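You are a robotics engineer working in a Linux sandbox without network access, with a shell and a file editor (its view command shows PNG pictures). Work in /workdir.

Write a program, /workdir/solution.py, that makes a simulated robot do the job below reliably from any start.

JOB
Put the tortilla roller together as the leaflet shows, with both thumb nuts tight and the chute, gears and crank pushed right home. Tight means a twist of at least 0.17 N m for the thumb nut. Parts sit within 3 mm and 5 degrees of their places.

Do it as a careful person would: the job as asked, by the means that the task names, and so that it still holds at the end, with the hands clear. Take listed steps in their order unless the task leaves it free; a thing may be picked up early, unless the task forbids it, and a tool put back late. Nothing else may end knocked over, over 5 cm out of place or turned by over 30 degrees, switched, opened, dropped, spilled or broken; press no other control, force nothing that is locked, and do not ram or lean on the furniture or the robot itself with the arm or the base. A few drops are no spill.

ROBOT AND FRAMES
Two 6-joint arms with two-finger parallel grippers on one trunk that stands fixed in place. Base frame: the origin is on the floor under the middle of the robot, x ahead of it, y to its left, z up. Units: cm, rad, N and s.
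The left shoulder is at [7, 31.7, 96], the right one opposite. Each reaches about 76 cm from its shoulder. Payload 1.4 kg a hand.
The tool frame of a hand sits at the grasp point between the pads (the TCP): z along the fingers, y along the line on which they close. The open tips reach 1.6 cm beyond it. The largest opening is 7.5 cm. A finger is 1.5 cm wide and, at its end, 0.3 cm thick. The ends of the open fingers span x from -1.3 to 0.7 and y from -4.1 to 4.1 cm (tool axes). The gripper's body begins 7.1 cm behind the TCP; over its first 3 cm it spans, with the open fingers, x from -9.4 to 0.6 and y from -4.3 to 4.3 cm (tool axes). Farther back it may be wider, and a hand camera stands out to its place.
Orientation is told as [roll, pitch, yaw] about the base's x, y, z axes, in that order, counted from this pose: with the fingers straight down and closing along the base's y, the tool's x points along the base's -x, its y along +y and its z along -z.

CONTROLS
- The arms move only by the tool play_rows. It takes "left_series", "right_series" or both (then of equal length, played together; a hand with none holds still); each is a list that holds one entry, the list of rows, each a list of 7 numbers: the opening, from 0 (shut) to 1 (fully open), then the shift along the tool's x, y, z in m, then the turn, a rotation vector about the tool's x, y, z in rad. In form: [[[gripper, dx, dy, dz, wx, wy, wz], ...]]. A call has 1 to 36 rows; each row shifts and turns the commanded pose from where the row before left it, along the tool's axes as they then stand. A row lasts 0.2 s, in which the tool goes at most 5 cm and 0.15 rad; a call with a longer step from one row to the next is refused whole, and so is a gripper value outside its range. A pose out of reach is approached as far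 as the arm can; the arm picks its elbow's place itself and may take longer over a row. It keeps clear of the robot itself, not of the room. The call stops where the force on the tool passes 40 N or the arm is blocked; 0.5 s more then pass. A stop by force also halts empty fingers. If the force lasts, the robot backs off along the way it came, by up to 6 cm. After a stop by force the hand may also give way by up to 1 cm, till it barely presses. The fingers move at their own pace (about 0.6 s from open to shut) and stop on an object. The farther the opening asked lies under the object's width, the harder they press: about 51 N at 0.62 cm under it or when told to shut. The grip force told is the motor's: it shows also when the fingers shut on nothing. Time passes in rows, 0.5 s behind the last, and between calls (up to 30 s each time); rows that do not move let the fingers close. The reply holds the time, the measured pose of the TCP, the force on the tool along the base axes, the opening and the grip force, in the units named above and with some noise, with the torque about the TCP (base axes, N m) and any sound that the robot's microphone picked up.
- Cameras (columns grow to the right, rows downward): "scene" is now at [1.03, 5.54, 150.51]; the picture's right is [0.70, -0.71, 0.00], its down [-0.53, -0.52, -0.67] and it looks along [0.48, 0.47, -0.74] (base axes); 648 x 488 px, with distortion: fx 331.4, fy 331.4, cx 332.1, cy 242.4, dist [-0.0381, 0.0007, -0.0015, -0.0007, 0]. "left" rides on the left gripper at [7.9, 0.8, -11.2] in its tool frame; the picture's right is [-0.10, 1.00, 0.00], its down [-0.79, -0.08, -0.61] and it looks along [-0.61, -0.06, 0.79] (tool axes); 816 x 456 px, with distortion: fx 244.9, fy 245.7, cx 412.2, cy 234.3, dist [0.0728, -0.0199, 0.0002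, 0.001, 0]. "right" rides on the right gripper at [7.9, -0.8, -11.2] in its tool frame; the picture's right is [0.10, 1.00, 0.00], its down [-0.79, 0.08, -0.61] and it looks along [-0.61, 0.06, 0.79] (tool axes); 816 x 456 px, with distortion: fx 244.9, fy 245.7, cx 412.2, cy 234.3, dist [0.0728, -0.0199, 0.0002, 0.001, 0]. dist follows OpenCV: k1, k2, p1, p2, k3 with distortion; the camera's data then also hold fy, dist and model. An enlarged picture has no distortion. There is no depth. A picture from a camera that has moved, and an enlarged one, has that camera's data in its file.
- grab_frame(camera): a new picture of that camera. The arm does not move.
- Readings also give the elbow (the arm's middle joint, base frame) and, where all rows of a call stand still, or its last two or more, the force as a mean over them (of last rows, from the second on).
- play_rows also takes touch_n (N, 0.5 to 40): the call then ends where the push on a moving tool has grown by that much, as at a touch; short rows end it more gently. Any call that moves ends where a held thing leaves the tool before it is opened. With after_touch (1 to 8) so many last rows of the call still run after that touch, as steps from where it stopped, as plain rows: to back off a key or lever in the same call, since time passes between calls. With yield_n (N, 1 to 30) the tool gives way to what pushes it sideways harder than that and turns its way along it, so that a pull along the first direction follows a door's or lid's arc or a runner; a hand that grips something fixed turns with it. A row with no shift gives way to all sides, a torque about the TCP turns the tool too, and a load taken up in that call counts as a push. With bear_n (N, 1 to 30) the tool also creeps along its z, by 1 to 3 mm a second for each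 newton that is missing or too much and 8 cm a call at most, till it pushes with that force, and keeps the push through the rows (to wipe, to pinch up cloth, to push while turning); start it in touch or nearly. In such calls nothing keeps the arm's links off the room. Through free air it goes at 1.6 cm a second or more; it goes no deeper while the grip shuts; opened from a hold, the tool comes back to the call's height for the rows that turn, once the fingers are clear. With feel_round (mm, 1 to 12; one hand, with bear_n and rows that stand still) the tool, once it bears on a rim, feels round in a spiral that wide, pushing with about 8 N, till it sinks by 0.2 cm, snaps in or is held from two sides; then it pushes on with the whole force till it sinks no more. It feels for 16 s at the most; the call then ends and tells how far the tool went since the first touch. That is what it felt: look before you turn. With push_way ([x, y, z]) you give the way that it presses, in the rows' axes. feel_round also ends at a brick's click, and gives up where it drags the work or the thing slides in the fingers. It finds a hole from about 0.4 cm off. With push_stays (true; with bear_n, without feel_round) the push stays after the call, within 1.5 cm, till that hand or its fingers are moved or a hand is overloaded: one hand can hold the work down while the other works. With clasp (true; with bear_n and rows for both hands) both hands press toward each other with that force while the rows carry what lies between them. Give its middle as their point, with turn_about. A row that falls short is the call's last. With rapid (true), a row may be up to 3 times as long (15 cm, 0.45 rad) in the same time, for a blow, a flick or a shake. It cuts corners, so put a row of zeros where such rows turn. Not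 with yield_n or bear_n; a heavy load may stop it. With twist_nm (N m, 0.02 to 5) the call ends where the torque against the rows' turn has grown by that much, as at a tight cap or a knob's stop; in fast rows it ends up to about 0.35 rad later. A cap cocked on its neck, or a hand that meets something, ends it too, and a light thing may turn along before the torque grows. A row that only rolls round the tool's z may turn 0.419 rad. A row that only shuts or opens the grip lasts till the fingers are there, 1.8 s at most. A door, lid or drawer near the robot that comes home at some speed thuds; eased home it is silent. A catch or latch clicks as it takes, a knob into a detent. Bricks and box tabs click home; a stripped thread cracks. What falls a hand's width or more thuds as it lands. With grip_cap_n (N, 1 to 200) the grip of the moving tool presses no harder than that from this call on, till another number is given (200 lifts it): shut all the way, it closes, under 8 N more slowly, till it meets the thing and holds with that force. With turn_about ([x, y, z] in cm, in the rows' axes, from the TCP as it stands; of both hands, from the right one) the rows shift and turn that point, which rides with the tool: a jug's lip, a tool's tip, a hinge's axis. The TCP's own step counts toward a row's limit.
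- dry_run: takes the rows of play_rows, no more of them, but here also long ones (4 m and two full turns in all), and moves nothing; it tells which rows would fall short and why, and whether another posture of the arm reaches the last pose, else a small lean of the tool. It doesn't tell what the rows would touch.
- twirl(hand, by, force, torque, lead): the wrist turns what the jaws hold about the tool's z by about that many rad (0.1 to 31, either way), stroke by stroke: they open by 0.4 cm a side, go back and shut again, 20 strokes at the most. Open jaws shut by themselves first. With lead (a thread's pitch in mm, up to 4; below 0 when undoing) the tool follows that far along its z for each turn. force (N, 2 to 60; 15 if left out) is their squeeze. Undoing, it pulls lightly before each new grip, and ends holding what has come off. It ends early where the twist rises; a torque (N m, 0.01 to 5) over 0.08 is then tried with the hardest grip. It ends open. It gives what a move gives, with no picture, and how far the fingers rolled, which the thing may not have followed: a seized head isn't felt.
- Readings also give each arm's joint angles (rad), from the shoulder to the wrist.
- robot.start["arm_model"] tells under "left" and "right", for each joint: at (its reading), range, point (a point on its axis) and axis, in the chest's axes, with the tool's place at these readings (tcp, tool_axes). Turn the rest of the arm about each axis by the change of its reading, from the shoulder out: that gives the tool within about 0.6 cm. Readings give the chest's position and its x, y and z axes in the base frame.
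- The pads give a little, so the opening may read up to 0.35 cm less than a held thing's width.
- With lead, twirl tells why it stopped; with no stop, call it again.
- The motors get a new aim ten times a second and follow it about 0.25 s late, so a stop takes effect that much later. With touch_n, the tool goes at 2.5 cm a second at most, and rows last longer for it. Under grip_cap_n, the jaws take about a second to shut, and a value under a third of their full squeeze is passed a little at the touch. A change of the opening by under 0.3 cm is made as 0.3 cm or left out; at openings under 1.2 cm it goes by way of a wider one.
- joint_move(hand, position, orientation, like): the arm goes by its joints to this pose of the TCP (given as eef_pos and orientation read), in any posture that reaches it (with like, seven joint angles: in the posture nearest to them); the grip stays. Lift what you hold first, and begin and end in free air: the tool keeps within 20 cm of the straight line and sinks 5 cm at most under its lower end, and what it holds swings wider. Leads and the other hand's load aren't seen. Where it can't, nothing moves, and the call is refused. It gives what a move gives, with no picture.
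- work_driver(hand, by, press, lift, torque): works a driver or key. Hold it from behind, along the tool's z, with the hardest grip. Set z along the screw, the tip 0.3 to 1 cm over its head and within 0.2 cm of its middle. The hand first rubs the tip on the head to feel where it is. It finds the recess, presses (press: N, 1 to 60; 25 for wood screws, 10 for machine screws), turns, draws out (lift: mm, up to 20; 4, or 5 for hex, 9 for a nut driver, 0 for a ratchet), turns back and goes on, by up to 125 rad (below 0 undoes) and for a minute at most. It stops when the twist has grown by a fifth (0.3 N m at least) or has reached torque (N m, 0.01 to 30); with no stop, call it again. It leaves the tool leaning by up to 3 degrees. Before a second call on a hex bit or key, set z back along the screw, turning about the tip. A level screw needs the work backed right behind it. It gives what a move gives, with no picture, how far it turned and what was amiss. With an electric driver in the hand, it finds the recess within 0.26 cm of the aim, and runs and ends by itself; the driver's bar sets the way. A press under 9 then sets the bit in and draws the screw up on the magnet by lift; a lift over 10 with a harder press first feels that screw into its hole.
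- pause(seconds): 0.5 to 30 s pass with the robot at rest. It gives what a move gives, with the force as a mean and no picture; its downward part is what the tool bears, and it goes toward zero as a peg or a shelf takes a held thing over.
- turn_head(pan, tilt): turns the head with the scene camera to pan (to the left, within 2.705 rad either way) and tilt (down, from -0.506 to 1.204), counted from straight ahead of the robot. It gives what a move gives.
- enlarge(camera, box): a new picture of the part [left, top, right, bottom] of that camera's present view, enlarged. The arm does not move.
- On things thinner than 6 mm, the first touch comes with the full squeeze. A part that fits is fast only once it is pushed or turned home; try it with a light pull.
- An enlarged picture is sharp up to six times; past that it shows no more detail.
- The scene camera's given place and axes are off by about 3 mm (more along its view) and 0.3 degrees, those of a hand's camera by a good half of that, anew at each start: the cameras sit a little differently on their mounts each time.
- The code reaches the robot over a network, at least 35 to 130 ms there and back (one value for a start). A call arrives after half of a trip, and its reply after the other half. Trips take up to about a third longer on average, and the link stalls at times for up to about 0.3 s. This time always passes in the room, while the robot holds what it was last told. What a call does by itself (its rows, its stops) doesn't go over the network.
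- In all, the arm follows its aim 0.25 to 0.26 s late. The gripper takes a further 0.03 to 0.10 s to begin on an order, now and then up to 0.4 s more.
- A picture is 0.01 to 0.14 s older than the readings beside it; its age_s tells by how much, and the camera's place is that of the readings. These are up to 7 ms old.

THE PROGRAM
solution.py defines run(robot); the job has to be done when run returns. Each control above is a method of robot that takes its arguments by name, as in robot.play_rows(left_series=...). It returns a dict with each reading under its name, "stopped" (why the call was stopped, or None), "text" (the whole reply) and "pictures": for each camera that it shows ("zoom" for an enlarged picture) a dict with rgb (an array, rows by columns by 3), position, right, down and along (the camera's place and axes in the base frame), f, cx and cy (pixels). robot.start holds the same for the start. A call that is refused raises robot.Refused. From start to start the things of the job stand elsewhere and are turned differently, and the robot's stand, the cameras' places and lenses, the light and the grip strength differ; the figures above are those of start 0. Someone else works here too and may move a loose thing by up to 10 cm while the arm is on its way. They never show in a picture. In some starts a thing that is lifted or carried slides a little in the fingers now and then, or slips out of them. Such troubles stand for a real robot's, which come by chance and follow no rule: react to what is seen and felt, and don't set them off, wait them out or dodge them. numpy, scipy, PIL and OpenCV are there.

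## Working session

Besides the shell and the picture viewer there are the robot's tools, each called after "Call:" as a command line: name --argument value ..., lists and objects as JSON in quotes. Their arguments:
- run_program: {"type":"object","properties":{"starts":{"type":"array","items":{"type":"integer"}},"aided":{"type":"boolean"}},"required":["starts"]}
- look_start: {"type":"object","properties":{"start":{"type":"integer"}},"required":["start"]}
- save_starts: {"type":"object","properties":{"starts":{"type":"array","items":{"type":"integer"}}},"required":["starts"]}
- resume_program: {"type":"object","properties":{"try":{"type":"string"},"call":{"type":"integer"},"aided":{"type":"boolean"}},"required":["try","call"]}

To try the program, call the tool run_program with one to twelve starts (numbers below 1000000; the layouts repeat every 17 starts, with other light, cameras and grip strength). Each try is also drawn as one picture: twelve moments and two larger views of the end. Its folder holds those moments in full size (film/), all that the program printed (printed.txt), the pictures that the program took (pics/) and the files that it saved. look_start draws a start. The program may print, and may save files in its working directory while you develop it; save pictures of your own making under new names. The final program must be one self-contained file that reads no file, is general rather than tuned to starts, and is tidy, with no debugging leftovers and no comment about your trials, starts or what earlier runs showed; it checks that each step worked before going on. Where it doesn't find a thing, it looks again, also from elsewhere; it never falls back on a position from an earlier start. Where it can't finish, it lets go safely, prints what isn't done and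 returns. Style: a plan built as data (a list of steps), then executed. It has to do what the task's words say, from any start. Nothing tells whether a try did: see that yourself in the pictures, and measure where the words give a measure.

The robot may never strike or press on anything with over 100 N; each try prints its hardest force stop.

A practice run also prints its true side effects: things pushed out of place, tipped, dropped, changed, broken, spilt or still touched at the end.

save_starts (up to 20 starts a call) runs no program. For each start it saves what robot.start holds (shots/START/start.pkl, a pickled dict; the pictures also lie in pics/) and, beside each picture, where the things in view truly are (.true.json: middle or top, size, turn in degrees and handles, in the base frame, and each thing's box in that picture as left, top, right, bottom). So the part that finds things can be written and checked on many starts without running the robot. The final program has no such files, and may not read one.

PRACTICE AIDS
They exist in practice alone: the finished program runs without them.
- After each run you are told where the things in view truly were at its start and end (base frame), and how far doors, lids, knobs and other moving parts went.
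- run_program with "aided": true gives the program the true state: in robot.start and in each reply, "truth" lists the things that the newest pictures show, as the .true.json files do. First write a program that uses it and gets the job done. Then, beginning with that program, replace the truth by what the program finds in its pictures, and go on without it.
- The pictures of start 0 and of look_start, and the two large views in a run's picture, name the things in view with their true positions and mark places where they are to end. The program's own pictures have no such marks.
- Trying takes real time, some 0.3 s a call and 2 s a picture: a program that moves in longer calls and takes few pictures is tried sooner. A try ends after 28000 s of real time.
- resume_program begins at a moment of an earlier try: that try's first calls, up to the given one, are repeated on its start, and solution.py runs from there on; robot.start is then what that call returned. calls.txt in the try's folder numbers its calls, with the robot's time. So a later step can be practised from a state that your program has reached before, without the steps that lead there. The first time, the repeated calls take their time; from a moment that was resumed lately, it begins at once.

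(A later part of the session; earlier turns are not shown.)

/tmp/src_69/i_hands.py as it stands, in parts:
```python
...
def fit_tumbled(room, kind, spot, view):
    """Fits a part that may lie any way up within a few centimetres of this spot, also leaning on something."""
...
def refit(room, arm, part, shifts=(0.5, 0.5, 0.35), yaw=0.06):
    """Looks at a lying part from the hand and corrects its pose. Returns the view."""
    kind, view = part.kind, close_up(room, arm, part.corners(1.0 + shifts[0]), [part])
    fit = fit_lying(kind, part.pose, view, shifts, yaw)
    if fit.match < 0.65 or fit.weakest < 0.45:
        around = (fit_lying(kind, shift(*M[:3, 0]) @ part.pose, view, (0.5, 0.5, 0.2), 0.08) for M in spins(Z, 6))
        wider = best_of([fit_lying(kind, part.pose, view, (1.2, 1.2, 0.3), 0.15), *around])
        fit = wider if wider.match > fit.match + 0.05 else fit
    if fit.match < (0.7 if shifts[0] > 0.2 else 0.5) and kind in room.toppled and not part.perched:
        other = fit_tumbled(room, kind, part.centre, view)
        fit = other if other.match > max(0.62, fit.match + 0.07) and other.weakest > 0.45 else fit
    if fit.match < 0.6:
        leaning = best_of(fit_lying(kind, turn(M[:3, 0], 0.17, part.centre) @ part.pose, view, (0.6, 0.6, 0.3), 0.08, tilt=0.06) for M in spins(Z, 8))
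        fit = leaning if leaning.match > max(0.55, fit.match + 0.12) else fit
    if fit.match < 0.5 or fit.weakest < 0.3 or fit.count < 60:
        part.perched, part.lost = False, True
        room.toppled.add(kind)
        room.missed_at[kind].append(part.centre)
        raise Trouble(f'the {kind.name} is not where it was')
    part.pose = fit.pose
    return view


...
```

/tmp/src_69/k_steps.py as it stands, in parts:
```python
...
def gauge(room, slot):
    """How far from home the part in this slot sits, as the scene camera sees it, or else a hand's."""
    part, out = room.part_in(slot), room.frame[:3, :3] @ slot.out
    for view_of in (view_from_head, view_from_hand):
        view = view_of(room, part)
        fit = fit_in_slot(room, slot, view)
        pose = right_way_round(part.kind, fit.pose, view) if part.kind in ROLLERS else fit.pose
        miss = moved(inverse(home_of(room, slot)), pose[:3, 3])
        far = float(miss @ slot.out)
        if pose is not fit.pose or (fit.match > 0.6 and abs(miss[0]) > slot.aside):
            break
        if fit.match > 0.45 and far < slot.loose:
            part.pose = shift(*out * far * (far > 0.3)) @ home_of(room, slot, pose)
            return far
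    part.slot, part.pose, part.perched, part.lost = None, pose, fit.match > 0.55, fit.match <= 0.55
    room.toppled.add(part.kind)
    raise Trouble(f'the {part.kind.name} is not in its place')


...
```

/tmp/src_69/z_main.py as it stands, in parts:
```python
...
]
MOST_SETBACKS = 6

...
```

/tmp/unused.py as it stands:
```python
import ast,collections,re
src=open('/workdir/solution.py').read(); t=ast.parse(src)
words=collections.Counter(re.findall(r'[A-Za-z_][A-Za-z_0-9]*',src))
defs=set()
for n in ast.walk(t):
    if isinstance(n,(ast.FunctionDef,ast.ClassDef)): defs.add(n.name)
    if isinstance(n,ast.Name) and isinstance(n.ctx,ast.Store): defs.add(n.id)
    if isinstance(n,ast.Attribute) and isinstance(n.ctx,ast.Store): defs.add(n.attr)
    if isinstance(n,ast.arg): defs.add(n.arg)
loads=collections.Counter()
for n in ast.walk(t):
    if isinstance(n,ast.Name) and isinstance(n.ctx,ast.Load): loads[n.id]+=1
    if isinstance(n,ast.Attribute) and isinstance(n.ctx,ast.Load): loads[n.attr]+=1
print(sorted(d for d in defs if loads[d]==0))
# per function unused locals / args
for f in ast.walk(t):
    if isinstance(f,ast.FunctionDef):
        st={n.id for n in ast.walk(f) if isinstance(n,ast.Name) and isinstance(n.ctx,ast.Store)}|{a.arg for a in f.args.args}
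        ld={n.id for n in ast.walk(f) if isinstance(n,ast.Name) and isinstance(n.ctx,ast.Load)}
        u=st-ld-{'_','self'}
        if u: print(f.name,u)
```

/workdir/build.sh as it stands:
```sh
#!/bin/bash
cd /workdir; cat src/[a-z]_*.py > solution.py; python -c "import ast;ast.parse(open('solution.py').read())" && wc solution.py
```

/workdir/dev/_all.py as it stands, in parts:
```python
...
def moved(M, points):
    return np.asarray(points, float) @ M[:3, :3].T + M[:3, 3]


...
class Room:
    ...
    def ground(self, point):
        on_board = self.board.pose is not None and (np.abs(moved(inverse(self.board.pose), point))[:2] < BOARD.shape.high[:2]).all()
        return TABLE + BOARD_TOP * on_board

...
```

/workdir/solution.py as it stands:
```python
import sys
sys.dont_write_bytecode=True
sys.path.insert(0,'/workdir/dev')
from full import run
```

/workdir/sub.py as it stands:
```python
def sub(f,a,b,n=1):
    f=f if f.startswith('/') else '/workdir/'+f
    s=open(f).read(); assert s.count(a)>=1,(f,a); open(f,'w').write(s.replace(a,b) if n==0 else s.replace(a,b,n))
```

View /workdir/pics/v.png

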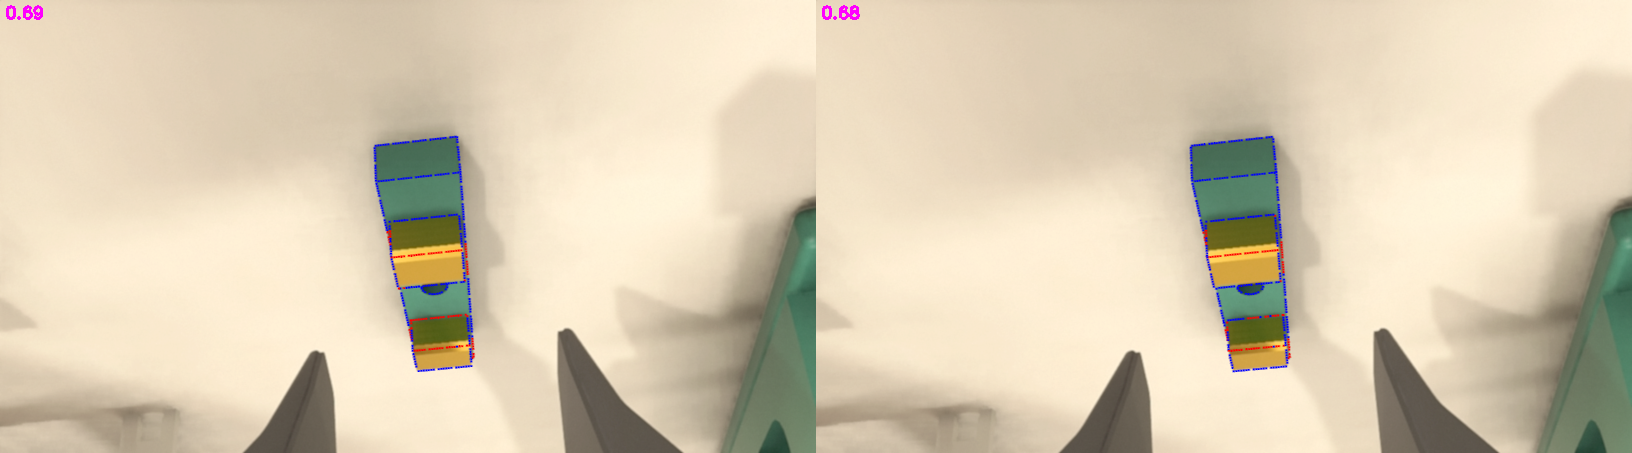

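```bash
cd /workdir; grep -h "gauge \(left\|right\) wall" runs/06[0-9]_*/log.txt | awk '{print $4}' | sort -n | uniq -c | head -8; grep -h "^ gauge" runs/06[0-9]_*/log.txt | awk '$NF<-0.15' | sort | uniq -c
python - <<'E'
from sub import sub
sub('src/i_hands.py',"""        other = fit_tumbled(room, kind, part.centre, view)
        fit = other if other.match > max(0.62, fit.match + 0.07) and other.weakest > 0.45 else fit
""","""        other = fit_tumbled(room, kind, part.centre, view)
        sunk = moved(fit.pose, kind.skin)[:, 2].min() < room.ground(part.centre) - 0.7
        fit = other if other.match > max(0.62, 0 if sunk else fit.match + 0.07) and other.weakest > 0.45 else fit
""")
sub('src/z_main.py',"MOST_SETBACKS = 6","MOST_SETBACKS = 5")
E
```

```text
      1 -0.30
      1 0.00
      1 0.01
      2 0.02
      6 0.03
      3 0.04
      5 0.05
     16 0.06
      1  gauge right wall -0.30
```

```bash
cd /workdir; python - <<'E'
from sub import sub
sub('src/k_steps.py',"if fit.match > 0.45 and far < slot.loose:","if fit.match > 0.45 and -0.25 < far < slot.loose:")
E
./build.sh; python /tmp/unused.py; python -m pyflakes solution.py 2>/dev/null | head; grep -n -i "trial\|debug\|todo\|earlier\|open(\|pickle\|imwrite\|truth\|print(" solution.py; head -30 solution.py; awk 'length>150' solution.py | wc -l; python -c "import solution; print(len(solution.PLAN))"; cp -r src /tmp/src_70; cp solution.py /tmp/sol_70.py
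```

```text
  2677  17306 138084 solution.py
['_', '__init__', 'run']
seat_roller {'way'}
seat_nut {'way'}
1953:def footprint(view, solids):
1964:    taken = footprint(view, known + placed(FRAME_SOLIDS + TABLE_RIM, room.frame) + ROBOT_SOLIDS[:1])
2052:            return np.median(view.smooth.sum(2)[footprint(view, [rod(1.7, -6, 6, at=pose @ ALONG_X)]) > 0])
2662:            print(f'Setback at "{step.title}": {trouble}.')
2675:        print(f'The hands are not clear: {trouble}.')
2677:    print('Not done: ' + '; '.join(undone) + '.' if undone else 'The tortilla roller is put together.')
"""Puts the tortilla roller together.

Shapes of the frame and its parts are fitted to the edges in the pictures, both to find them and to learn where the
hands truly are. PLAN, near the end, lists the steps; each one checks its result and is tried again after a setback.
"""
import collections
import contextlib
import copy
import itertools

import cv2
import numpy as np
from scipy.sparse.csgraph import dijkstra
from scipy.spatial.transform import Rotation

# ---------------------------------------------------------------- geometry (cm, rad)

DEG = np.pi / 180
X, Y, Z = np.eye(3)


def rigid(R=None, p=(0, 0, 0)):
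    M = np.eye(4)
    if R is not None:
        M[:3, :3] = R
    M[:3, 3] = p
    return M


def shift(x=0.0, y=0.0, z=0.0):
2
25
```

Call:
run_program --starts '[115,116,117,118,119,120,121,122,123,124,125,126]'

```text
start 115: the program ran to its end; ended at 1336 s after 812 calls; force stops 1, the hardest at 43 N; side effects: none; picture: runs/070_start115/film.png
truly, at the start (base frame, cm): tortilla chute middle [69.0, -22.0, 76.9], turned -105.0 degrees; plain roller middle [70.7, 15.9, 76.0], turned -99.0 degrees; forming roller middle [53.2, 23.5, 76.8], turned -90.0 degrees; bearing bar middle [52.0, -14.7, 75.0], turned -99.0 degrees; bearing bar middle [40.8, 4.0, 75.0], turned 175.0 degrees; roller gear middle [45.7, 27.2, 76.8], turned -90.0 degrees; roller gear middle [37.2, 19.1, 76.0], turned 43.0 degrees; roller crank middle [47.6, -27.6, 75.1], turned -58.0 degrees; dough hopper middle [63.1, -39.6, 77.9], turned -178.0 degrees; thumb nut middle [35.3, -4.7, 74.8], turned 74.0 degrees; thumb nut middle [38.5, -21.3, 74.8], turned 177.0 degrees; drying board middle [52.9, 23.7, 74.7], turned -90.0 degrees
truly, at the end (base frame, cm): tortilla chute middle [53.4, -1.9, 78.1], turned -91.0 degrees; plain roller middle [56.6, -1.6, 83.5], turned -90.0 degrees; forming roller middle [52.4, -2.3, 83.5], turned -90.0 degrees; bearing bar middle [54.5, -9.9, 85.2], turned -87.0 degrees; bearing bar middle [54.5, 5.8, 85.2], turned -89.0 degrees; roller gear middle [56.6, 7.6, 83.4], turned -89.0 degrees; roller gear middle [52.4, 7.5, 83.4], turned 90.0 degrees; roller crank middle [55.5, -14.2, 84.3], turned -91.0 degrees; dough hopper middle [54.6, -1.9, 87.1], turned -90.0 degrees; thumb nut middle [54.5, 5.8, 87.0], turned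 123.0 degrees; thumb nut middle [54.5, -9.8, 87.0], turned 82.0 degrees; drying board middle [52.9, 23.7, 74.7], turned -90.0 degrees
Setback at "clear the way for the chute": the bar is not where it was.
Setback at "lay the plain roller in the rear slots": the left arm was stopped: stopped in row 7 (left hand): the held thing left the tool; the commanded pose is now the measured one.
The tortilla roller is put together.

start 116: the program ran to its end; ended at 1204 s after 760 calls; force stops 0; side effects: none; picture: runs/070_start116/film.png
truly, at the start (base frame, cm): tortilla chute middle [57.5, -11.5, 76.9], turned -89.0 degrees; plain roller middle [65.8, 24.5, 76.0], turned 48.0 degrees; forming roller middle [51.2, 35.3, 76.8], turned -90.0 degrees; bearing bar middle [66.2, 0.9, 75.1], turned -152.0 degrees; bearing bar middle [38.7, -6.0, 75.0], turned 148.0 degrees; roller gear middle [43.9, 33.1, 76.8], turned 83.0 degrees; roller gear middle [44.7, 27.1, 76.8], turned 142.0 degrees; roller crank middle [40.1, -23.7, 75.1], turned -112.0 degrees; dough hopper middle [55.5, -29.7, 77.9], turned 80.0 degrees; thumb nut middle [38.1, 18.4, 74.8], turned 39.0 degrees; thumb nut middle [34.4, 12.3, 74.8], turned 6.0 degrees; drying board middle [51.0, 35.5, 74.7], turned -90.0 degrees
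truly, at the end (base frame, cm): tortilla chute middle [53.5, 7.8, 78.1], turned -90.0 degrees; plain roller middle [56.6, 8.2, 83.5], turned -90.0 degrees; forming roller middle [52.4, 7.7, 83.5], turned -90.0 degrees; bearing bar middle [54.5, 0.2, 85.2], turned 90.0 degrees; bearing bar middle [54.5, 15.8, 85.2], turned -90.0 degrees; roller gear middle [52.4, 17.6, 83.4], turned 90.0 degrees; roller gear middle [56.7, 17.5, 83.4], turned -90.0 degrees; roller crank middle [55.5, -4.0, 84.4], turned -91.0 degrees; dough hopper middle [54.6, 8.0, 87.1], turned 90.0 degrees; thumb nut middle [54.5, 15.8, 87.0], turned -73.0 degrees; thumb nut middle [54.5, 0.2, 87.0], turned -133.0 degrees; drying board middle [51.0, 35.5, 74.7], turned -90.0 degrees
Setback at "put a bearing bar on the right wall": the bar is not held well.
The tortilla roller is put together.

start 117: the program ran to its end; ended at 1244 s after 837 calls; force stops 0; side effects: none; picture: runs/070_start117/film.png
truly, at the start (base frame, cm): tortilla chute middle [54.1, -13.3, 76.9], turned 88.0 degrees; plain roller middle [67.2, 27.8, 76.0], turned 85.0 degrees; forming roller middle [49.2, 39.5, 76.8], turned -86.0 degrees; bearing bar middle [49.4, 19.3, 75.0], turned 115.0 degrees; bearing bar middle [41.6, 1.8, 75.0], turned 13.0 degrees; roller gear middle [41.6, 42.7, 76.8], turned -86.0 degrees; roller gear middle [42.0, 35.8, 76.8], turned -86.0 degrees; roller crank middle [39.5, -16.4, 75.1], turned -65.0 degrees; dough hopper middle [58.8, -29.8, 77.9], turned -87.0 degrees; thumb nut middle [38.4, 16.8, 74.8], turned 139.0 degrees; thumb nut middle [34.2, 6.6, 74.8], turned -12.0 degrees; drying board middle [49.0, 39.7, 74.7], turned -86.0 degrees
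truly, at the end (base frame, cm): tortilla chute middle [53.5, 7.8, 78.1], turned -90.0 degrees; plain roller middle [56.6, 8.3, 83.5], turned -90.0 degrees; forming roller middle [52.4, 7.8, 83.5], turned -90.0 degrees; bearing bar middle [54.5, 0.2, 85.2], turned 89.0 degrees; bearing bar middle [54.5, 15.7, 85.2], turned 92.0 degrees; roller gear middle [52.4, 17.4, 83.4], turned 90.0 degrees; roller gear middle [56.6, 17.5, 83.4], turned 91.0 degrees; roller crank middle [55.5, -4.0, 84.4], turned -91.0 degrees; dough hopper middle [54.6, 8.1, 87.1], turned -90.0 degrees; thumb nut middle [54.5, 15.8, 87.0], turned 178.0 degrees; thumb nut middle [54.5, 0.2, 87.0], turned -90.0 degrees; drying board middle [48.9, 39.9, 74.7], turned -86.0 degrees
Setback at "lay the plain roller in the rear slots": the left arm was stopped: stopped in row 10 (left hand): the held thing left the tool; the commanded pose is now the measured one.
The tortilla roller is put together.

start 118: the program ran to its end; ended at 991 s after 645 calls; force stops 0; side effects: none; picture: runs/070_start118/film.png
truly, at the start (base frame, cm): tortilla chute middle [55.9, -11.2, 76.9], turned -88.0 degrees; plain roller middle [57.6, 37.2, 76.8], turned -101.0 degrees; forming roller middle [50.5, 38.0, 76.8], turned -101.0 degrees; bearing bar middle [36.7, 5.0, 75.0], turned -28.0 degrees; bearing bar middle [45.1, -29.9, 75.0], turned -25.0 degrees; roller gear middle [42.9, 36.4, 76.8], turned 10.0 degrees; roller gear middle [41.1, 21.0, 76.0], turned 35.0 degrees; roller crank middle [38.2, -14.1, 75.1], turned -82.0 degrees; dough hopper middle [63.2, -30.4, 77.9], turned 94.0 degrees; thumb nut middle [37.7, 12.4, 74.8], turned 52.0 degrees; thumb nut middle [43.5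, -5.3, 74.8], turned -38.0 degrees; drying board middle [50.3, 38.3, 74.7], turned -101.0 degrees
truly, at the end (base frame, cm): tortilla chute middle [53.4, 7.9, 78.1], turned -90.0 degrees; plain roller middle [56.6, 8.2, 83.5], turned -90.0 degrees; forming roller middle [52.4, 7.7, 83.5], turned -90.0 degrees; bearing bar middle [54.5, 15.7, 85.2], turned 90.0 degrees; bearing bar middle [54.5, 0.2, 85.2], turned 89.0 degrees; roller gear middle [52.4, 17.4, 83.4], turned 90.0 degrees; roller gear middle [56.6, 17.4, 83.4], turned -90.0 degrees; roller crank middle [55.5, -4.0, 84.4], turned -90.0 degrees; dough hopper middle [54.6, 8.0, 87.1], turned 90.0 degrees; thumb nut middle [54.5, 15.8, 87.0], turned 98.0 degrees; thumb nut middle [54.5, 0.2, 87.0], turned -63.0 degrees; drying board middle [50.3, 38.3, 74.7], turned -101.0 degrees
Setback at "put a bearing bar on the right wall": the bar is not where it was.
The tortilla roller is put together.

start 119: the program ran to its end; ended at 1004 s after 669 calls; force stops 0; side effects: none; picture: runs/070_start119/film.png
truly, at the start (base frame, cm): tortilla chute middle [56.9, 28.0, 76.9], turned -2.0 degrees; plain roller middle [34.5, 63.0, 76.0], turned -49.0 degrees; forming roller middle [15.4, 55.9, 76.8], turned -50.0 degrees; bearing bar middle [42.0, 15.5, 75.0], turned 128.0 degrees; bearing bar middle [36.5, 24.8, 75.0], turned -122.0 degrees; roller gear middle [10.9, 49.5, 76.8], turned -111.0 degrees; roller crank middle [48.9, 10.8, 75.1], turned -66.0 degrees; dough hopper middle [74.9, 17.6, 77.9], turned -40.0 degrees; thumb nut middle [32.4, 48.1, 74.8], turned 31.0 degrees; thumb nut middle [25.5, 29.7, 74.8], turned -120.0 degrees; drying board middle [15.1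, 55.9, 74.7], turned -50.0 degrees
truly, at the end (base frame, cm): tortilla chute middle [42.6, 40.1, 78.1], turned -45.0 degrees; plain roller middle [44.8, 42.3, 83.5], turned -45.0 degrees; forming roller middle [42.2, 39.0, 83.5], turned -45.0 degrees; bearing bar middle [49.0, 35.1, 85.2], turned 135.0 degrees; bearing bar middle [38.0, 46.1, 85.2], turned -45.0 degrees; roller gear middle [35.3, 45.8, 83.4], turned 135.0 degrees; roller gear middle [38.3, 48.9, 83.4], turned -45.0 degrees; roller crank middle [52.7, 32.9, 84.4], turned -45.0 degrees; dough hopper middle [43.6, 40.7, 87.1], turned -45.0 degrees; thumb nut middle [38.0, 46.2, 87.0], turned -175.0 degrees; thumb nut middle [49.0, 35.1, 87.0], turned -176.0 degrees; drying board middle [15.1, 55.9, 74.7], turned -50.0 degrees
The tortilla roller is put together.

start 120: the program ran to its end; ended at 1544 s after 952 calls; force stops 0; side effects: none; picture: runs/070_start120/film.png
truly, at the start (base frame, cm): tortilla chute middle [59.4, -10.7, 76.9], turned -92.0 degrees; plain roller middle [64.6, 35.9, 76.8], turned -87.0 degrees; forming roller middle [57.4, 35.1, 76.8], turned -87.0 degrees; bearing bar middle [69.0, 6.9, 75.0], turned -161.0 degrees; bearing bar middle [36.7, 12.9, 75.0], turned -118.0 degrees; roller gear middle [47.0, 42.5, 76.8], turned -55.0 degrees; roller gear middle [36.5, 26.2, 76.0], turned -37.0 degrees; roller crank middle [38.6, -25.3, 75.1], turned -92.0 degrees; dough hopper middle [54.3, -29.0, 77.9], turned -119.0 degrees; thumb nut middle [37.8, 6.0, 74.8], turned -88.0 degrees; thumb nut middle [41.1, -8.3, 74.8], turned 109.0 degrees; drying board middle [57.2, 35.3, 74.7], turned -87.0 degrees
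truly, at the end (base frame, cm): tortilla chute middle [53.5, 7.8, 78.1], turned -90.0 degrees; plain roller middle [56.6, 8.2, 83.5], turned -90.0 degrees; forming roller middle [52.4, 7.7, 83.5], turned -90.0 degrees; bearing bar middle [54.5, 0.2, 85.2], turned -91.0 degrees; bearing bar middle [54.5, 15.9, 85.2], turned -90.0 degrees; roller gear middle [52.4, 17.6, 83.4], turned 90.0 degrees; roller gear middle [56.6, 17.6, 83.4], turned 90.0 degrees; roller crank middle [55.5, -4.0, 84.4], turned -92.0 degrees; dough hopper middle [54.5, 8.1, 87.1], turned -90.0 degrees; thumb nut middle [54.5, 15.8, 87.0], turned -150.0 degrees; thumb nut middle [54.5, 0.2, 87.0], turned 151.0 degrees
Setback at "put a bearing bar on the right wall": the bar is not held well.
Setback at "put a bearing bar on the right wall": the left arm was stopped: stopped in row 6 (left hand): the held thing left the tool; the commanded pose is now the measured one.
Setback at "put a bearing bar on the right wall": no bar is to be seen.
The tortilla roller is put together.

start 121: the program ran to its end; ended at 1071 s after 683 calls; force stops 0; side effects: none; picture: runs/070_start121/film.png
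truly, at the start (base frame, cm): tortilla chute middle [53.6, -9.5, 76.9], turned 94.0 degrees; plain roller middle [65.6, 35.8, 76.0], turned -77.0 degrees; forming roller middle [43.8, 34.6, 76.8], turned -84.0 degrees; bearing bar middle [41.7, -3.7, 75.0], turned -5.0 degrees; bearing bar middle [44.9, -33.2, 75.0], turned -145.0 degrees; roller gear middle [35.8, 50.7, 76.1], turned 1.0 degrees; roller gear middle [35.5, 39.8, 76.8], turned -19.0 degrees; roller crank middle [38.2, -17.8, 75.1], turned -98.0 degrees; dough hopper middle [65.8, -27.7, 77.9], turned 169.0 degrees; thumb nut middle [39.8, 18.6, 74.8], turned 95.0 degrees; thumb nut middle [40.8, 5.1, 74.8], turned 139.0 degrees; drying board middle [43.5, 34.8, 74.7], turned -84.0 degrees
truly, at the end (base frame, cm): tortilla chute middle [53.4, 7.9, 78.1], turned -89.0 degrees; plain roller middle [56.6, 8.2, 83.5], turned -90.0 degrees; forming roller middle [52.4, 7.8, 83.5], turned -90.0 degrees; bearing bar middle [54.5, 15.8, 85.2], turned 90.0 degrees; bearing bar middle [54.5, 0.2, 85.2], turned -92.0 degrees; roller gear middle [52.4, 17.5, 83.4], turned 90.0 degrees; roller gear middle [56.6, 17.5, 83.4], turned 90.0 degrees; roller crank middle [55.5, -3.9, 84.4], turned -90.0 degrees; dough hopper middle [54.5, 8.1, 87.1], turned -90.0 degrees; thumb nut middle [54.5, 15.8, 87.0], turned 116.0 degrees; thumb nut middle [54.5, 0.2, 87.0], turned 69.0 degrees; drying board middle [43.5, 34.8, 74.7], turned -84.0 degrees
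The tortilla roller is put together.

start 122: the program ran to its end; ended at 1088 s after 699 calls; force stops 1, the hardest at 41 N; side effects: none; picture: runs/070_start122/film.png
truly, at the start (base frame, cm): tortilla chute middle [56.3, -21.6, 76.9], turned -89.0 degrees; plain roller middle [52.9, 30.1, 76.8], turned -83.0 degrees; forming roller middle [45.8, 28.7, 76.8], turned -83.0 degrees; bearing bar middle [40.6, 8.6, 75.0], turned -54.0 degrees; bearing bar middle [40.0, -21.2, 75.0], turned -73.0 degrees; roller gear middle [30.3, 35.6, 74.8], turned 23.0 degrees; roller gear middle [39.4, 22.6, 76.8], turned 160.0 degrees; roller crank middle [41.5, -35.9, 75.1], turned -75.0 degrees; dough hopper middle [73.1, -33.2, 77.9], turned 78.0 degrees; thumb nut middle [37.2, 1.0, 74.8], turned -127.0 degrees; thumb nut middle [39.3, -3.6, 74.8], turned 91.0 degrees; drying board middle [45.6, 28.8, 74.7], turned -83.0 degrees
truly, at the end (base frame, cm): tortilla chute middle [53.4, -1.9, 78.1], turned -91.0 degrees; plain roller middle [56.6, -1.7, 83.5], turned -90.0 degrees; forming roller middle [52.4, -2.1, 83.5], turned -90.0 degrees; bearing bar middle [54.5, 5.9, 85.2], turned -91.0 degrees; bearing bar middle [54.5, -9.7, 85.2], turned -90.0 degrees; roller gear middle [52.4, 7.6, 83.4], turned 91.0 degrees; roller gear middle [56.6, 7.6, 83.4], turned 90.0 degrees; roller crank middle [55.5, -14.0, 84.4], turned -91.0 degrees; dough hopper middle [54.6, -1.9, 87.1], turned 90.0 degrees; thumb nut middle [54.5, 5.8, 87.0], turned -105.0 degrees; thumb nut middle [54.5, -9.8, 87.0], turned -38.0 degrees; drying board middle [45.7, 28.8, 74.7], turned -82.0 degrees
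The tortilla roller is put together.

start 123: the program ran to its end; ended at 1040 s after 682 calls; force stops 0; side effects: none; picture: runs/070_start123/film.png
truly, at the start (base frame, cm): tortilla chute middle [57.0, -10.9, 76.9], turned -78.0 degrees; plain roller middle [60.1, 36.4, 76.8], turned -77.0 degrees; forming roller middle [53.2, 34.3, 76.8], turned -77.0 degrees; bearing bar middle [35.6, 17.8, 75.0], turned -171.0 degrees; bearing bar middle [37.9, -11.1, 75.0], turned 47.0 degrees; roller gear middle [44.2, 52.5, 76.1], turned -1.0 degrees; roller gear middle [45.5, 34.9, 76.8], turned 70.0 degrees; roller crank middle [40.3, -20.3, 75.1], turned -81.0 degrees; dough hopper middle [62.4, -29.6, 77.9], turned 179.0 degrees; thumb nut middle [37.2, 6.4, 74.8], turned -78.0 degrees; thumb nut middle [38.1, 2.0, 74.8], turned -18.0 degrees; drying board middle [52.9, 34.5, 74.7], turned -77.0 degrees
truly, at the end (base frame, cm): tortilla chute middle [53.4, 7.8, 78.1], turned -90.0 degrees; plain roller middle [56.6, 8.3, 83.5], turned -90.0 degrees; forming roller middle [52.4, 7.9, 83.5], turned -90.0 degrees; bearing bar middle [54.5, 15.9, 85.2], turned -90.0 degrees; bearing bar middle [54.5, 0.2, 85.2], turned 90.0 degrees; roller gear middle [52.4, 17.6, 83.4], turned 90.0 degrees; roller gear middle [56.6, 17.5, 83.4], turned -90.0 degrees; roller crank middle [55.5, -4.0, 84.4], turned -90.0 degrees; dough hopper middle [54.6, 7.9, 87.1], turned -90.0 degrees; thumb nut middle [54.5, 0.2, 87.0], turned -163.0 degrees; thumb nut middle [54.5, 15.8, 87.0], turned -57.0 degrees; drying board middle [53.1, 34.5, 74.7], turned -77.0 degrees
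Setback at "start a thumb nut on the right stud": the nut is not where it was.
The tortilla roller is put together.

start 124: the program ran to its end; ended at 1066 s after 684 calls; force stops 0; side effects: none; picture: runs/070_start124/film.png
truly, at the start (base frame, cm): tortilla chute middle [55.2, -9.3, 76.9], turned -94.0 degrees; plain roller middle [66.0, 24.9, 76.0], turned -129.0 degrees; forming roller middle [51.2, 35.3, 76.8], turned -90.0 degrees; bearing bar middle [35.1, 3.1, 75.0], turned -5.0 degrees; bearing bar middle [41.8, 15.0, 75.1], turned -89.0 degrees; roller gear middle [43.8, 39.0, 76.8], turned -90.0 degrees; roller gear middle [43.4, 34.8, 76.8], turned 19.0 degrees; roller crank middle [37.7, -11.2, 75.1], turned -60.0 degrees; dough hopper middle [56.7, -30.6, 77.9], turned 86.0 degrees; thumb nut middle [36.9, 28.2, 74.8], turned 66.0 degrees; thumb nut middle [49.5, 20.2, 74.8], turned 58.0 degrees; drying board middle [51.0, 35.5, 74.7], turned -90.0 degrees
truly, at the end (base frame, cm): tortilla chute middle [53.4, 7.8, 78.1], turned -90.0 degrees; plain roller middle [56.6, 8.2, 83.5], turned -90.0 degrees; forming roller middle [52.4, 7.8, 83.5], turned -90.0 degrees; bearing bar middle [54.5, 15.8, 85.2], turned 89.0 degrees; bearing bar middle [54.5, 0.2, 85.2], turned -90.0 degrees; roller gear middle [52.4, 17.6, 83.4], turned 90.0 degrees; roller gear middle [56.7, 17.5, 83.4], turned -90.0 degrees; roller crank middle [55.5, -4.1, 84.4], turned -91.0 degrees; dough hopper middle [54.6, 8.0, 87.1], turned 90.0 degrees; thumb nut middle [54.5, 0.2, 87.0], turned -34.0 degrees; thumb nut middle [54.5, 15.8, 87.0], turned 156.0 degrees; drying board middle [50.9, 35.5, 74.7], turned -90.0 degrees
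The tortilla roller is put together.

start 125: the program ran to its end; ended at 1139 s after 719 calls; force stops 0; side effects: none; picture: runs/070_start125/film.png
truly, at the start (base frame, cm): tortilla chute middle [57.4, -18.9, 76.9], turned 64.0 degrees; plain roller middle [66.6, 30.7, 76.8], turned -87.0 degrees; forming roller middle [59.4, 29.8, 76.8], turned -87.0 degrees; bearing bar middle [36.7, -9.7, 75.0], turned -93.0 degrees; bearing bar middle [38.0, 20.9, 75.0], turned 53.0 degrees; roller gear middle [51.8, 33.1, 76.8], turned -87.0 degrees; roller gear middle [52.2, 26.2, 76.8], turned -87.0 degrees; roller crank middle [38.8, -19.1, 75.1], turned -97.0 degrees; dough hopper middle [41.9, -37.2, 77.9], turned -180.0 degrees; thumb nut middle [37.0, 2.7, 74.8], turned 35.0 degrees; thumb nut middle [36.0, -5.2, 74.8], turned -46.0 degrees; drying board middle [59.2, 30.0, 74.7], turned -87.0 degrees
truly, at the end (base frame, cm): tortilla chute middle [53.4, 2.8, 78.1], turned -90.0 degrees; plain roller middle [56.6, 3.3, 83.5], turned -90.0 degrees; forming roller middle [52.4, 2.8, 83.5], turned -90.0 degrees; bearing bar middle [54.5, -4.7, 85.2], turned -90.0 degrees; bearing bar middle [54.5, 10.8, 85.2], turned 90.0 degrees; roller gear middle [52.4, 12.6, 83.4], turned 90.0 degrees; roller gear middle [56.6, 12.5, 83.4], turned -90.0 degrees; roller crank middle [55.5, -9.0, 84.4], turned -91.0 degrees; dough hopper middle [54.6, 3.1, 87.1], turned -90.0 degrees; thumb nut middle [54.5, 10.8, 87.0], turned -34.0 degrees; thumb nut middle [54.5, -4.8, 87.0], turned -58.0 degrees
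The tortilla roller is put together.

start 126: the program ran to its end; ended at 1137 s after 695 calls; force stops 0; side effects: none; picture: runs/070_start126/film.png
truly, at the start (base frame, cm): tortilla chute middle [55.4, -14.8, 76.9], turned -94.0 degrees; plain roller middle [75.9, 40.2, 76.0], turned 111.0 degrees; forming roller middle [56.0, 29.6, 76.8], turned -77.0 degrees; bearing bar middle [36.9, 15.2, 75.0], turned 140.0 degrees; bearing bar middle [42.8, -12.0, 75.0], turned -34.0 degrees; roller gear middle [36.4, 28.0, 76.0], turned 69.0 degrees; roller gear middle [49.6, 24.7, 76.8], turned -77.0 degrees; roller crank middle [42.7, -30.2, 75.1], turned -77.0 degrees; dough hopper middle [58.2, -32.9, 77.9], turned 78.0 degrees; thumb nut middle [41.6, 4.8, 74.8], turned -101.0 degrees; thumb nut middle [38.6, -0.6, 74.8], turned -127.0 degrees; drying board middle [55.8, 29.7, 74.7], turned -77.0 degrees
truly, at the end (base frame, cm): tortilla chute middle [53.5, 2.8, 78.1], turned -90.0 degrees; plain roller middle [56.6, 3.2, 83.5], turned -90.0 degrees; forming roller middle [52.4, 2.9, 83.5], turned -90.0 degrees; bearing bar middle [54.5, 10.8, 85.2], turned 90.0 degrees; bearing bar middle [54.5, -4.8, 85.2], turned -90.0 degrees; roller gear middle [52.4, 12.5, 83.4], turned -90.0 degrees; roller gear middle [56.6, 12.5, 83.4], turned -90.0 degrees; roller crank middle [55.5, -9.0, 84.4], turned -90.0 degrees; dough hopper middle [54.6, 3.0, 87.1], turned 90.0 degrees; thumb nut middle [54.5, -4.8, 87.0], turned -45.0 degrees; thumb nut middle [54.5, 10.8, 87.0], turned 179.0 degrees
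The tortilla roller is put together.
```

```bash
cd /workdir; cmp solution.py /tmp/sol_70.py && echo same; cp solution.py good_70.py; ls runs/070_start115 runs/070_start115/film; grep -i -c "thud" runs/070_start*/calls.txt | head -12; tail -3 runs/070_start115/calls.txt
```

```text
same
runs/070_start115:
calls.txt
film
film.png
pics
printed.txt
solution.py

runs/070_start115/film:
00_0s.png
01_52s.png
02_93s.png
03_144s.png
04_215s.png
05_334s.png
06_418s.png
07_586s.png
08_813s.png
09_1010s.png
10_1181s.png
11_1336s.png
runs/070_start115/calls.txt:0
runs/070_start116/calls.txt:0
runs/070_start117/calls.txt:0
runs/070_start118/calls.txt:0
runs/070_start119/calls.txt:0
runs/070_start120/calls.txt:0
runs/070_start121/calls.txt:0
runs/070_start122/calls.txt:0
runs/070_start123/calls.txt:0
runs/070_start124/calls.txt:0
runs/070_start125/calls.txt:0
runs/070_start126/calls.txt:0
810 1330.7 s play_rows
811 1336.0 s play_rows
812 1336.1 s enlarge
```

View /workdir/runs/070_start115/film.png

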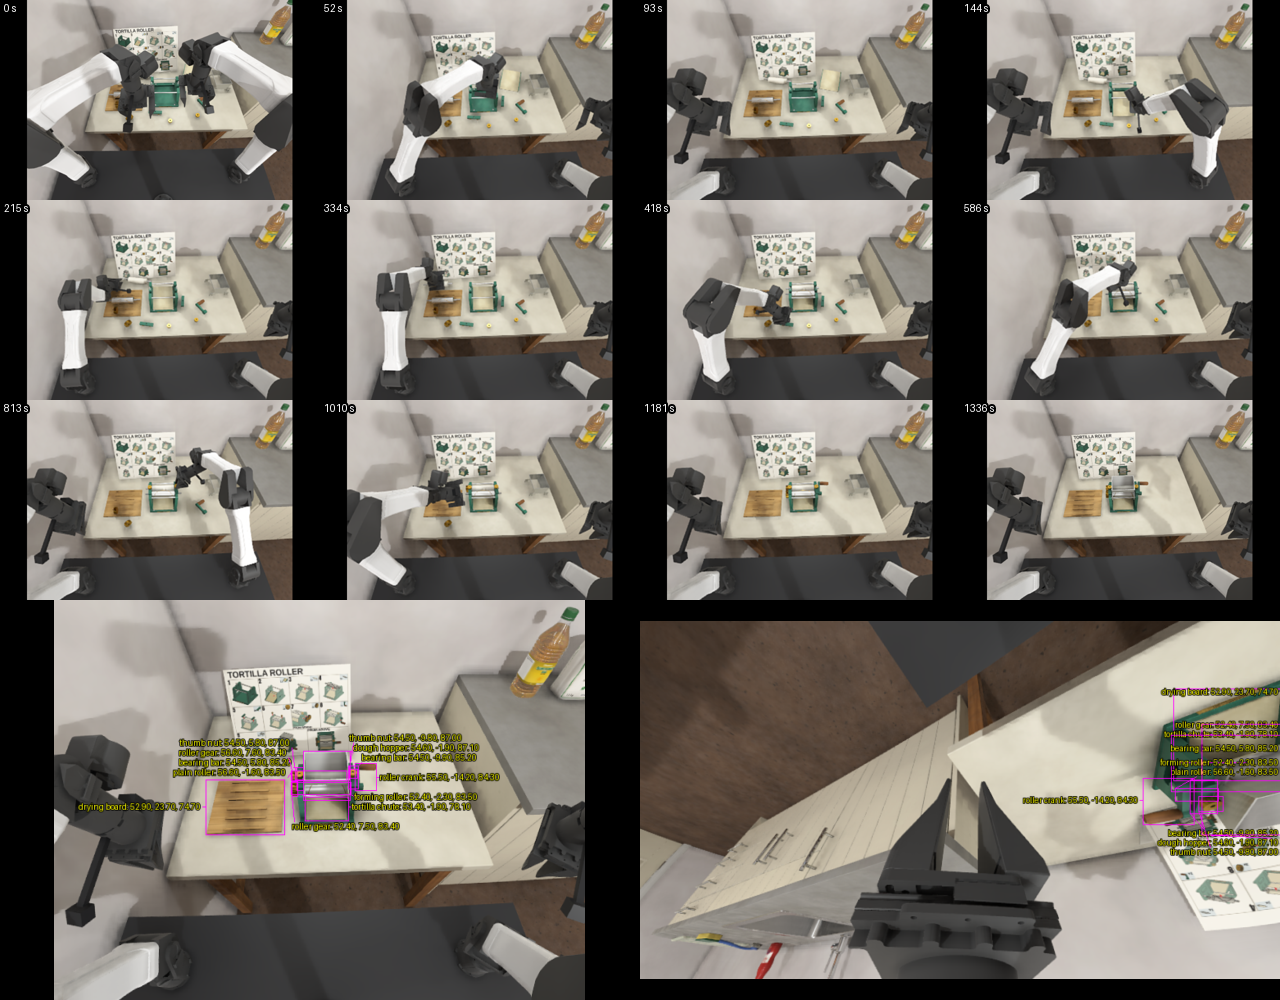

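```bash
cd /workdir; python - <<'E'
import glob,cv2,numpy as np
tiles=[]
for k in range(115,127):
    f=sorted(glob.glob(f'runs/070_start{k}/pics/*_zoom.png'),key=lambda s:int(s.split('/')[-1].split('_')[0]))[-1]
    im=cv2.imread(f); im=cv2.resize(im,(480,360),interpolation=cv2.INTER_AREA); cv2.putText(im,str(k),(6,22),0,0.8,(255,0,255),2); tiles.append(im)
cv2.imwrite('pics/ends_070.png',np.vstack([np.hstack(tiles[i:i+4]) for i in (0,4,8)]))
E
cat runs/070_start*/printed.txt | sort | uniq -c | cut -c1-200
```

```text
      1 Setback at "clear the way for the chute": the bar is not where it was.
      1 Setback at "lay the plain roller in the rear slots": the left arm was stopped: stopped in row 10 (left hand): the held thing left the tool; the commanded pose is now the measured one.
      1 Setback at "lay the plain roller in the rear slots": the left arm was stopped: stopped in row 7 (left hand): the held thing left the tool; the commanded pose is now the measured one.
      1 Setback at "put a bearing bar on the right wall": no bar is to be seen.
      2 Setback at "put a bearing bar on the right wall": the bar is not held well.
      1 Setback at "put a bearing bar on the right wall": the bar is not where it was.
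      1 Setback at "put a bearing bar on the right wall": the left arm was stopped: stopped in row 6 (left hand): the held thing left the tool; the commanded pose is now the measured one.
      1 Setback at "start a thumb nut on the right stud": the nut is not where it was.
     12 The tortilla roller is put together.
```

View /workdir/pics/ends_070.png

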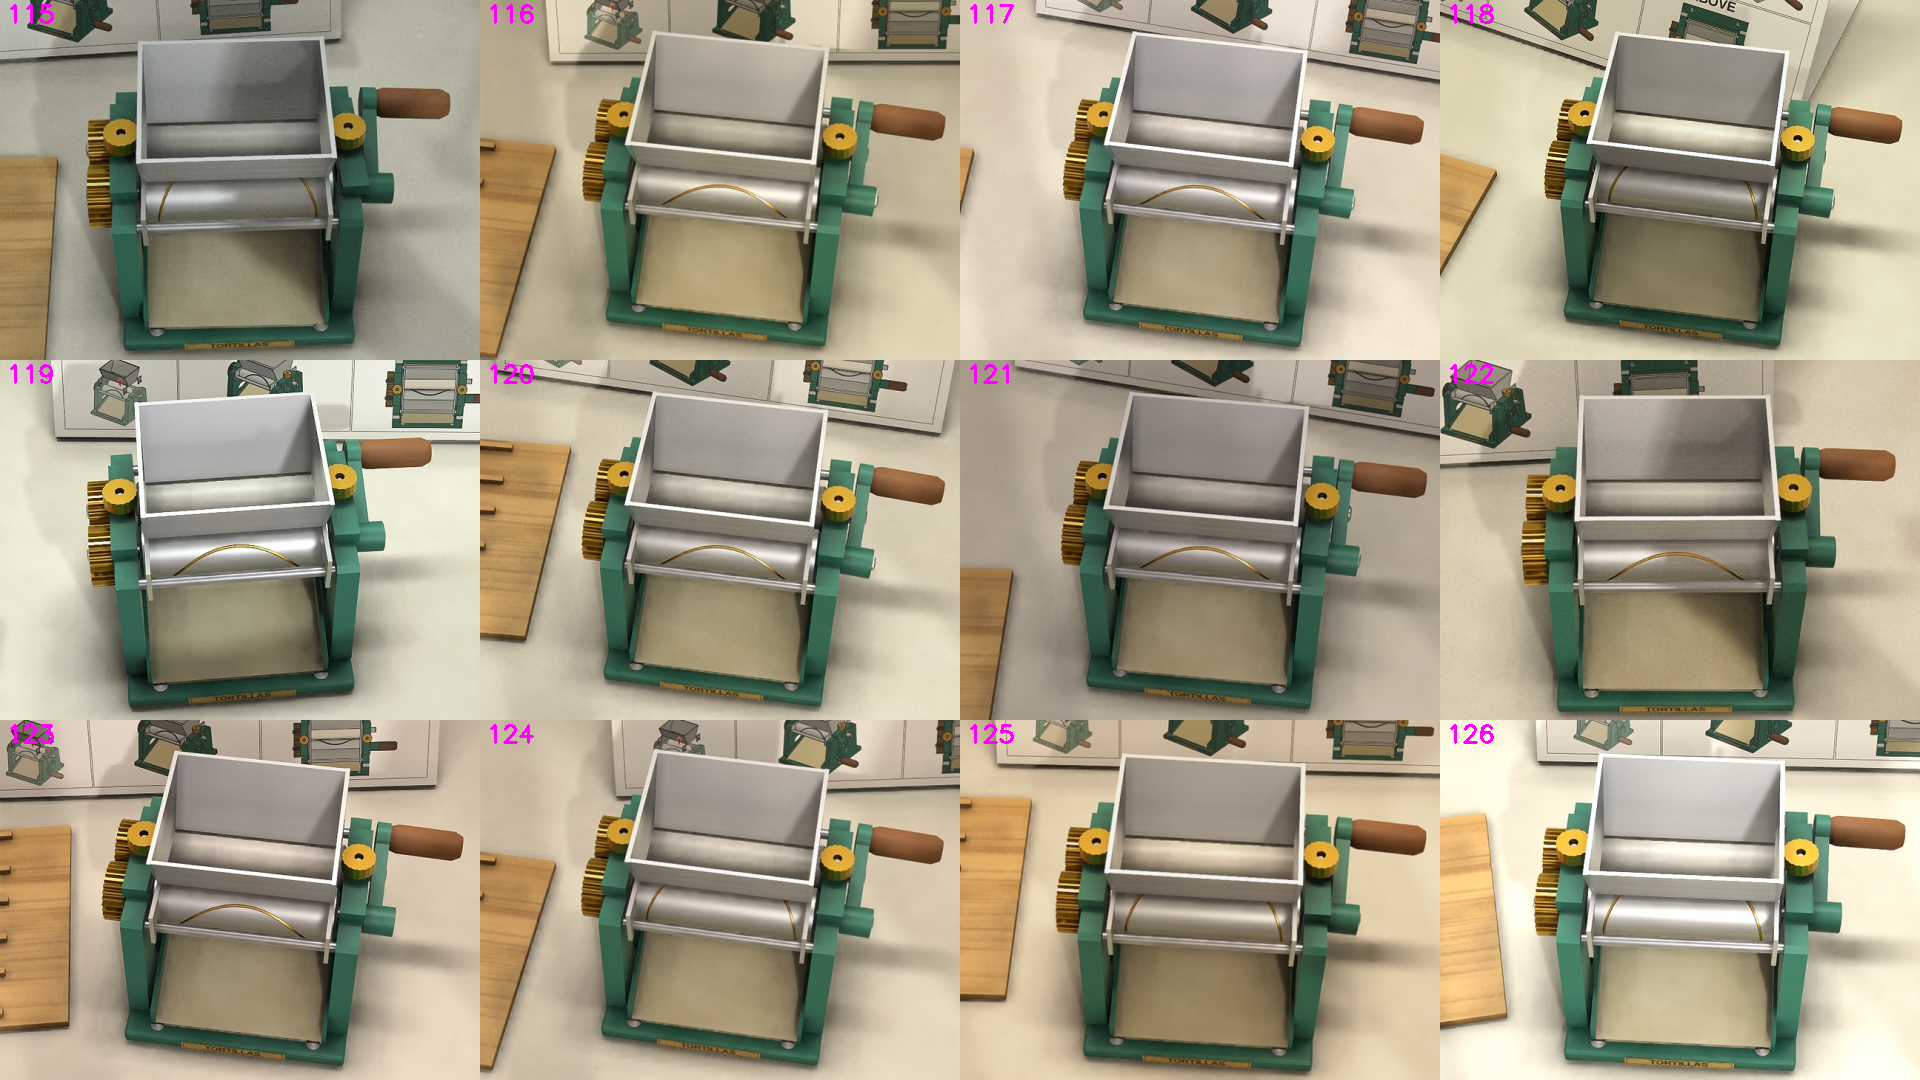

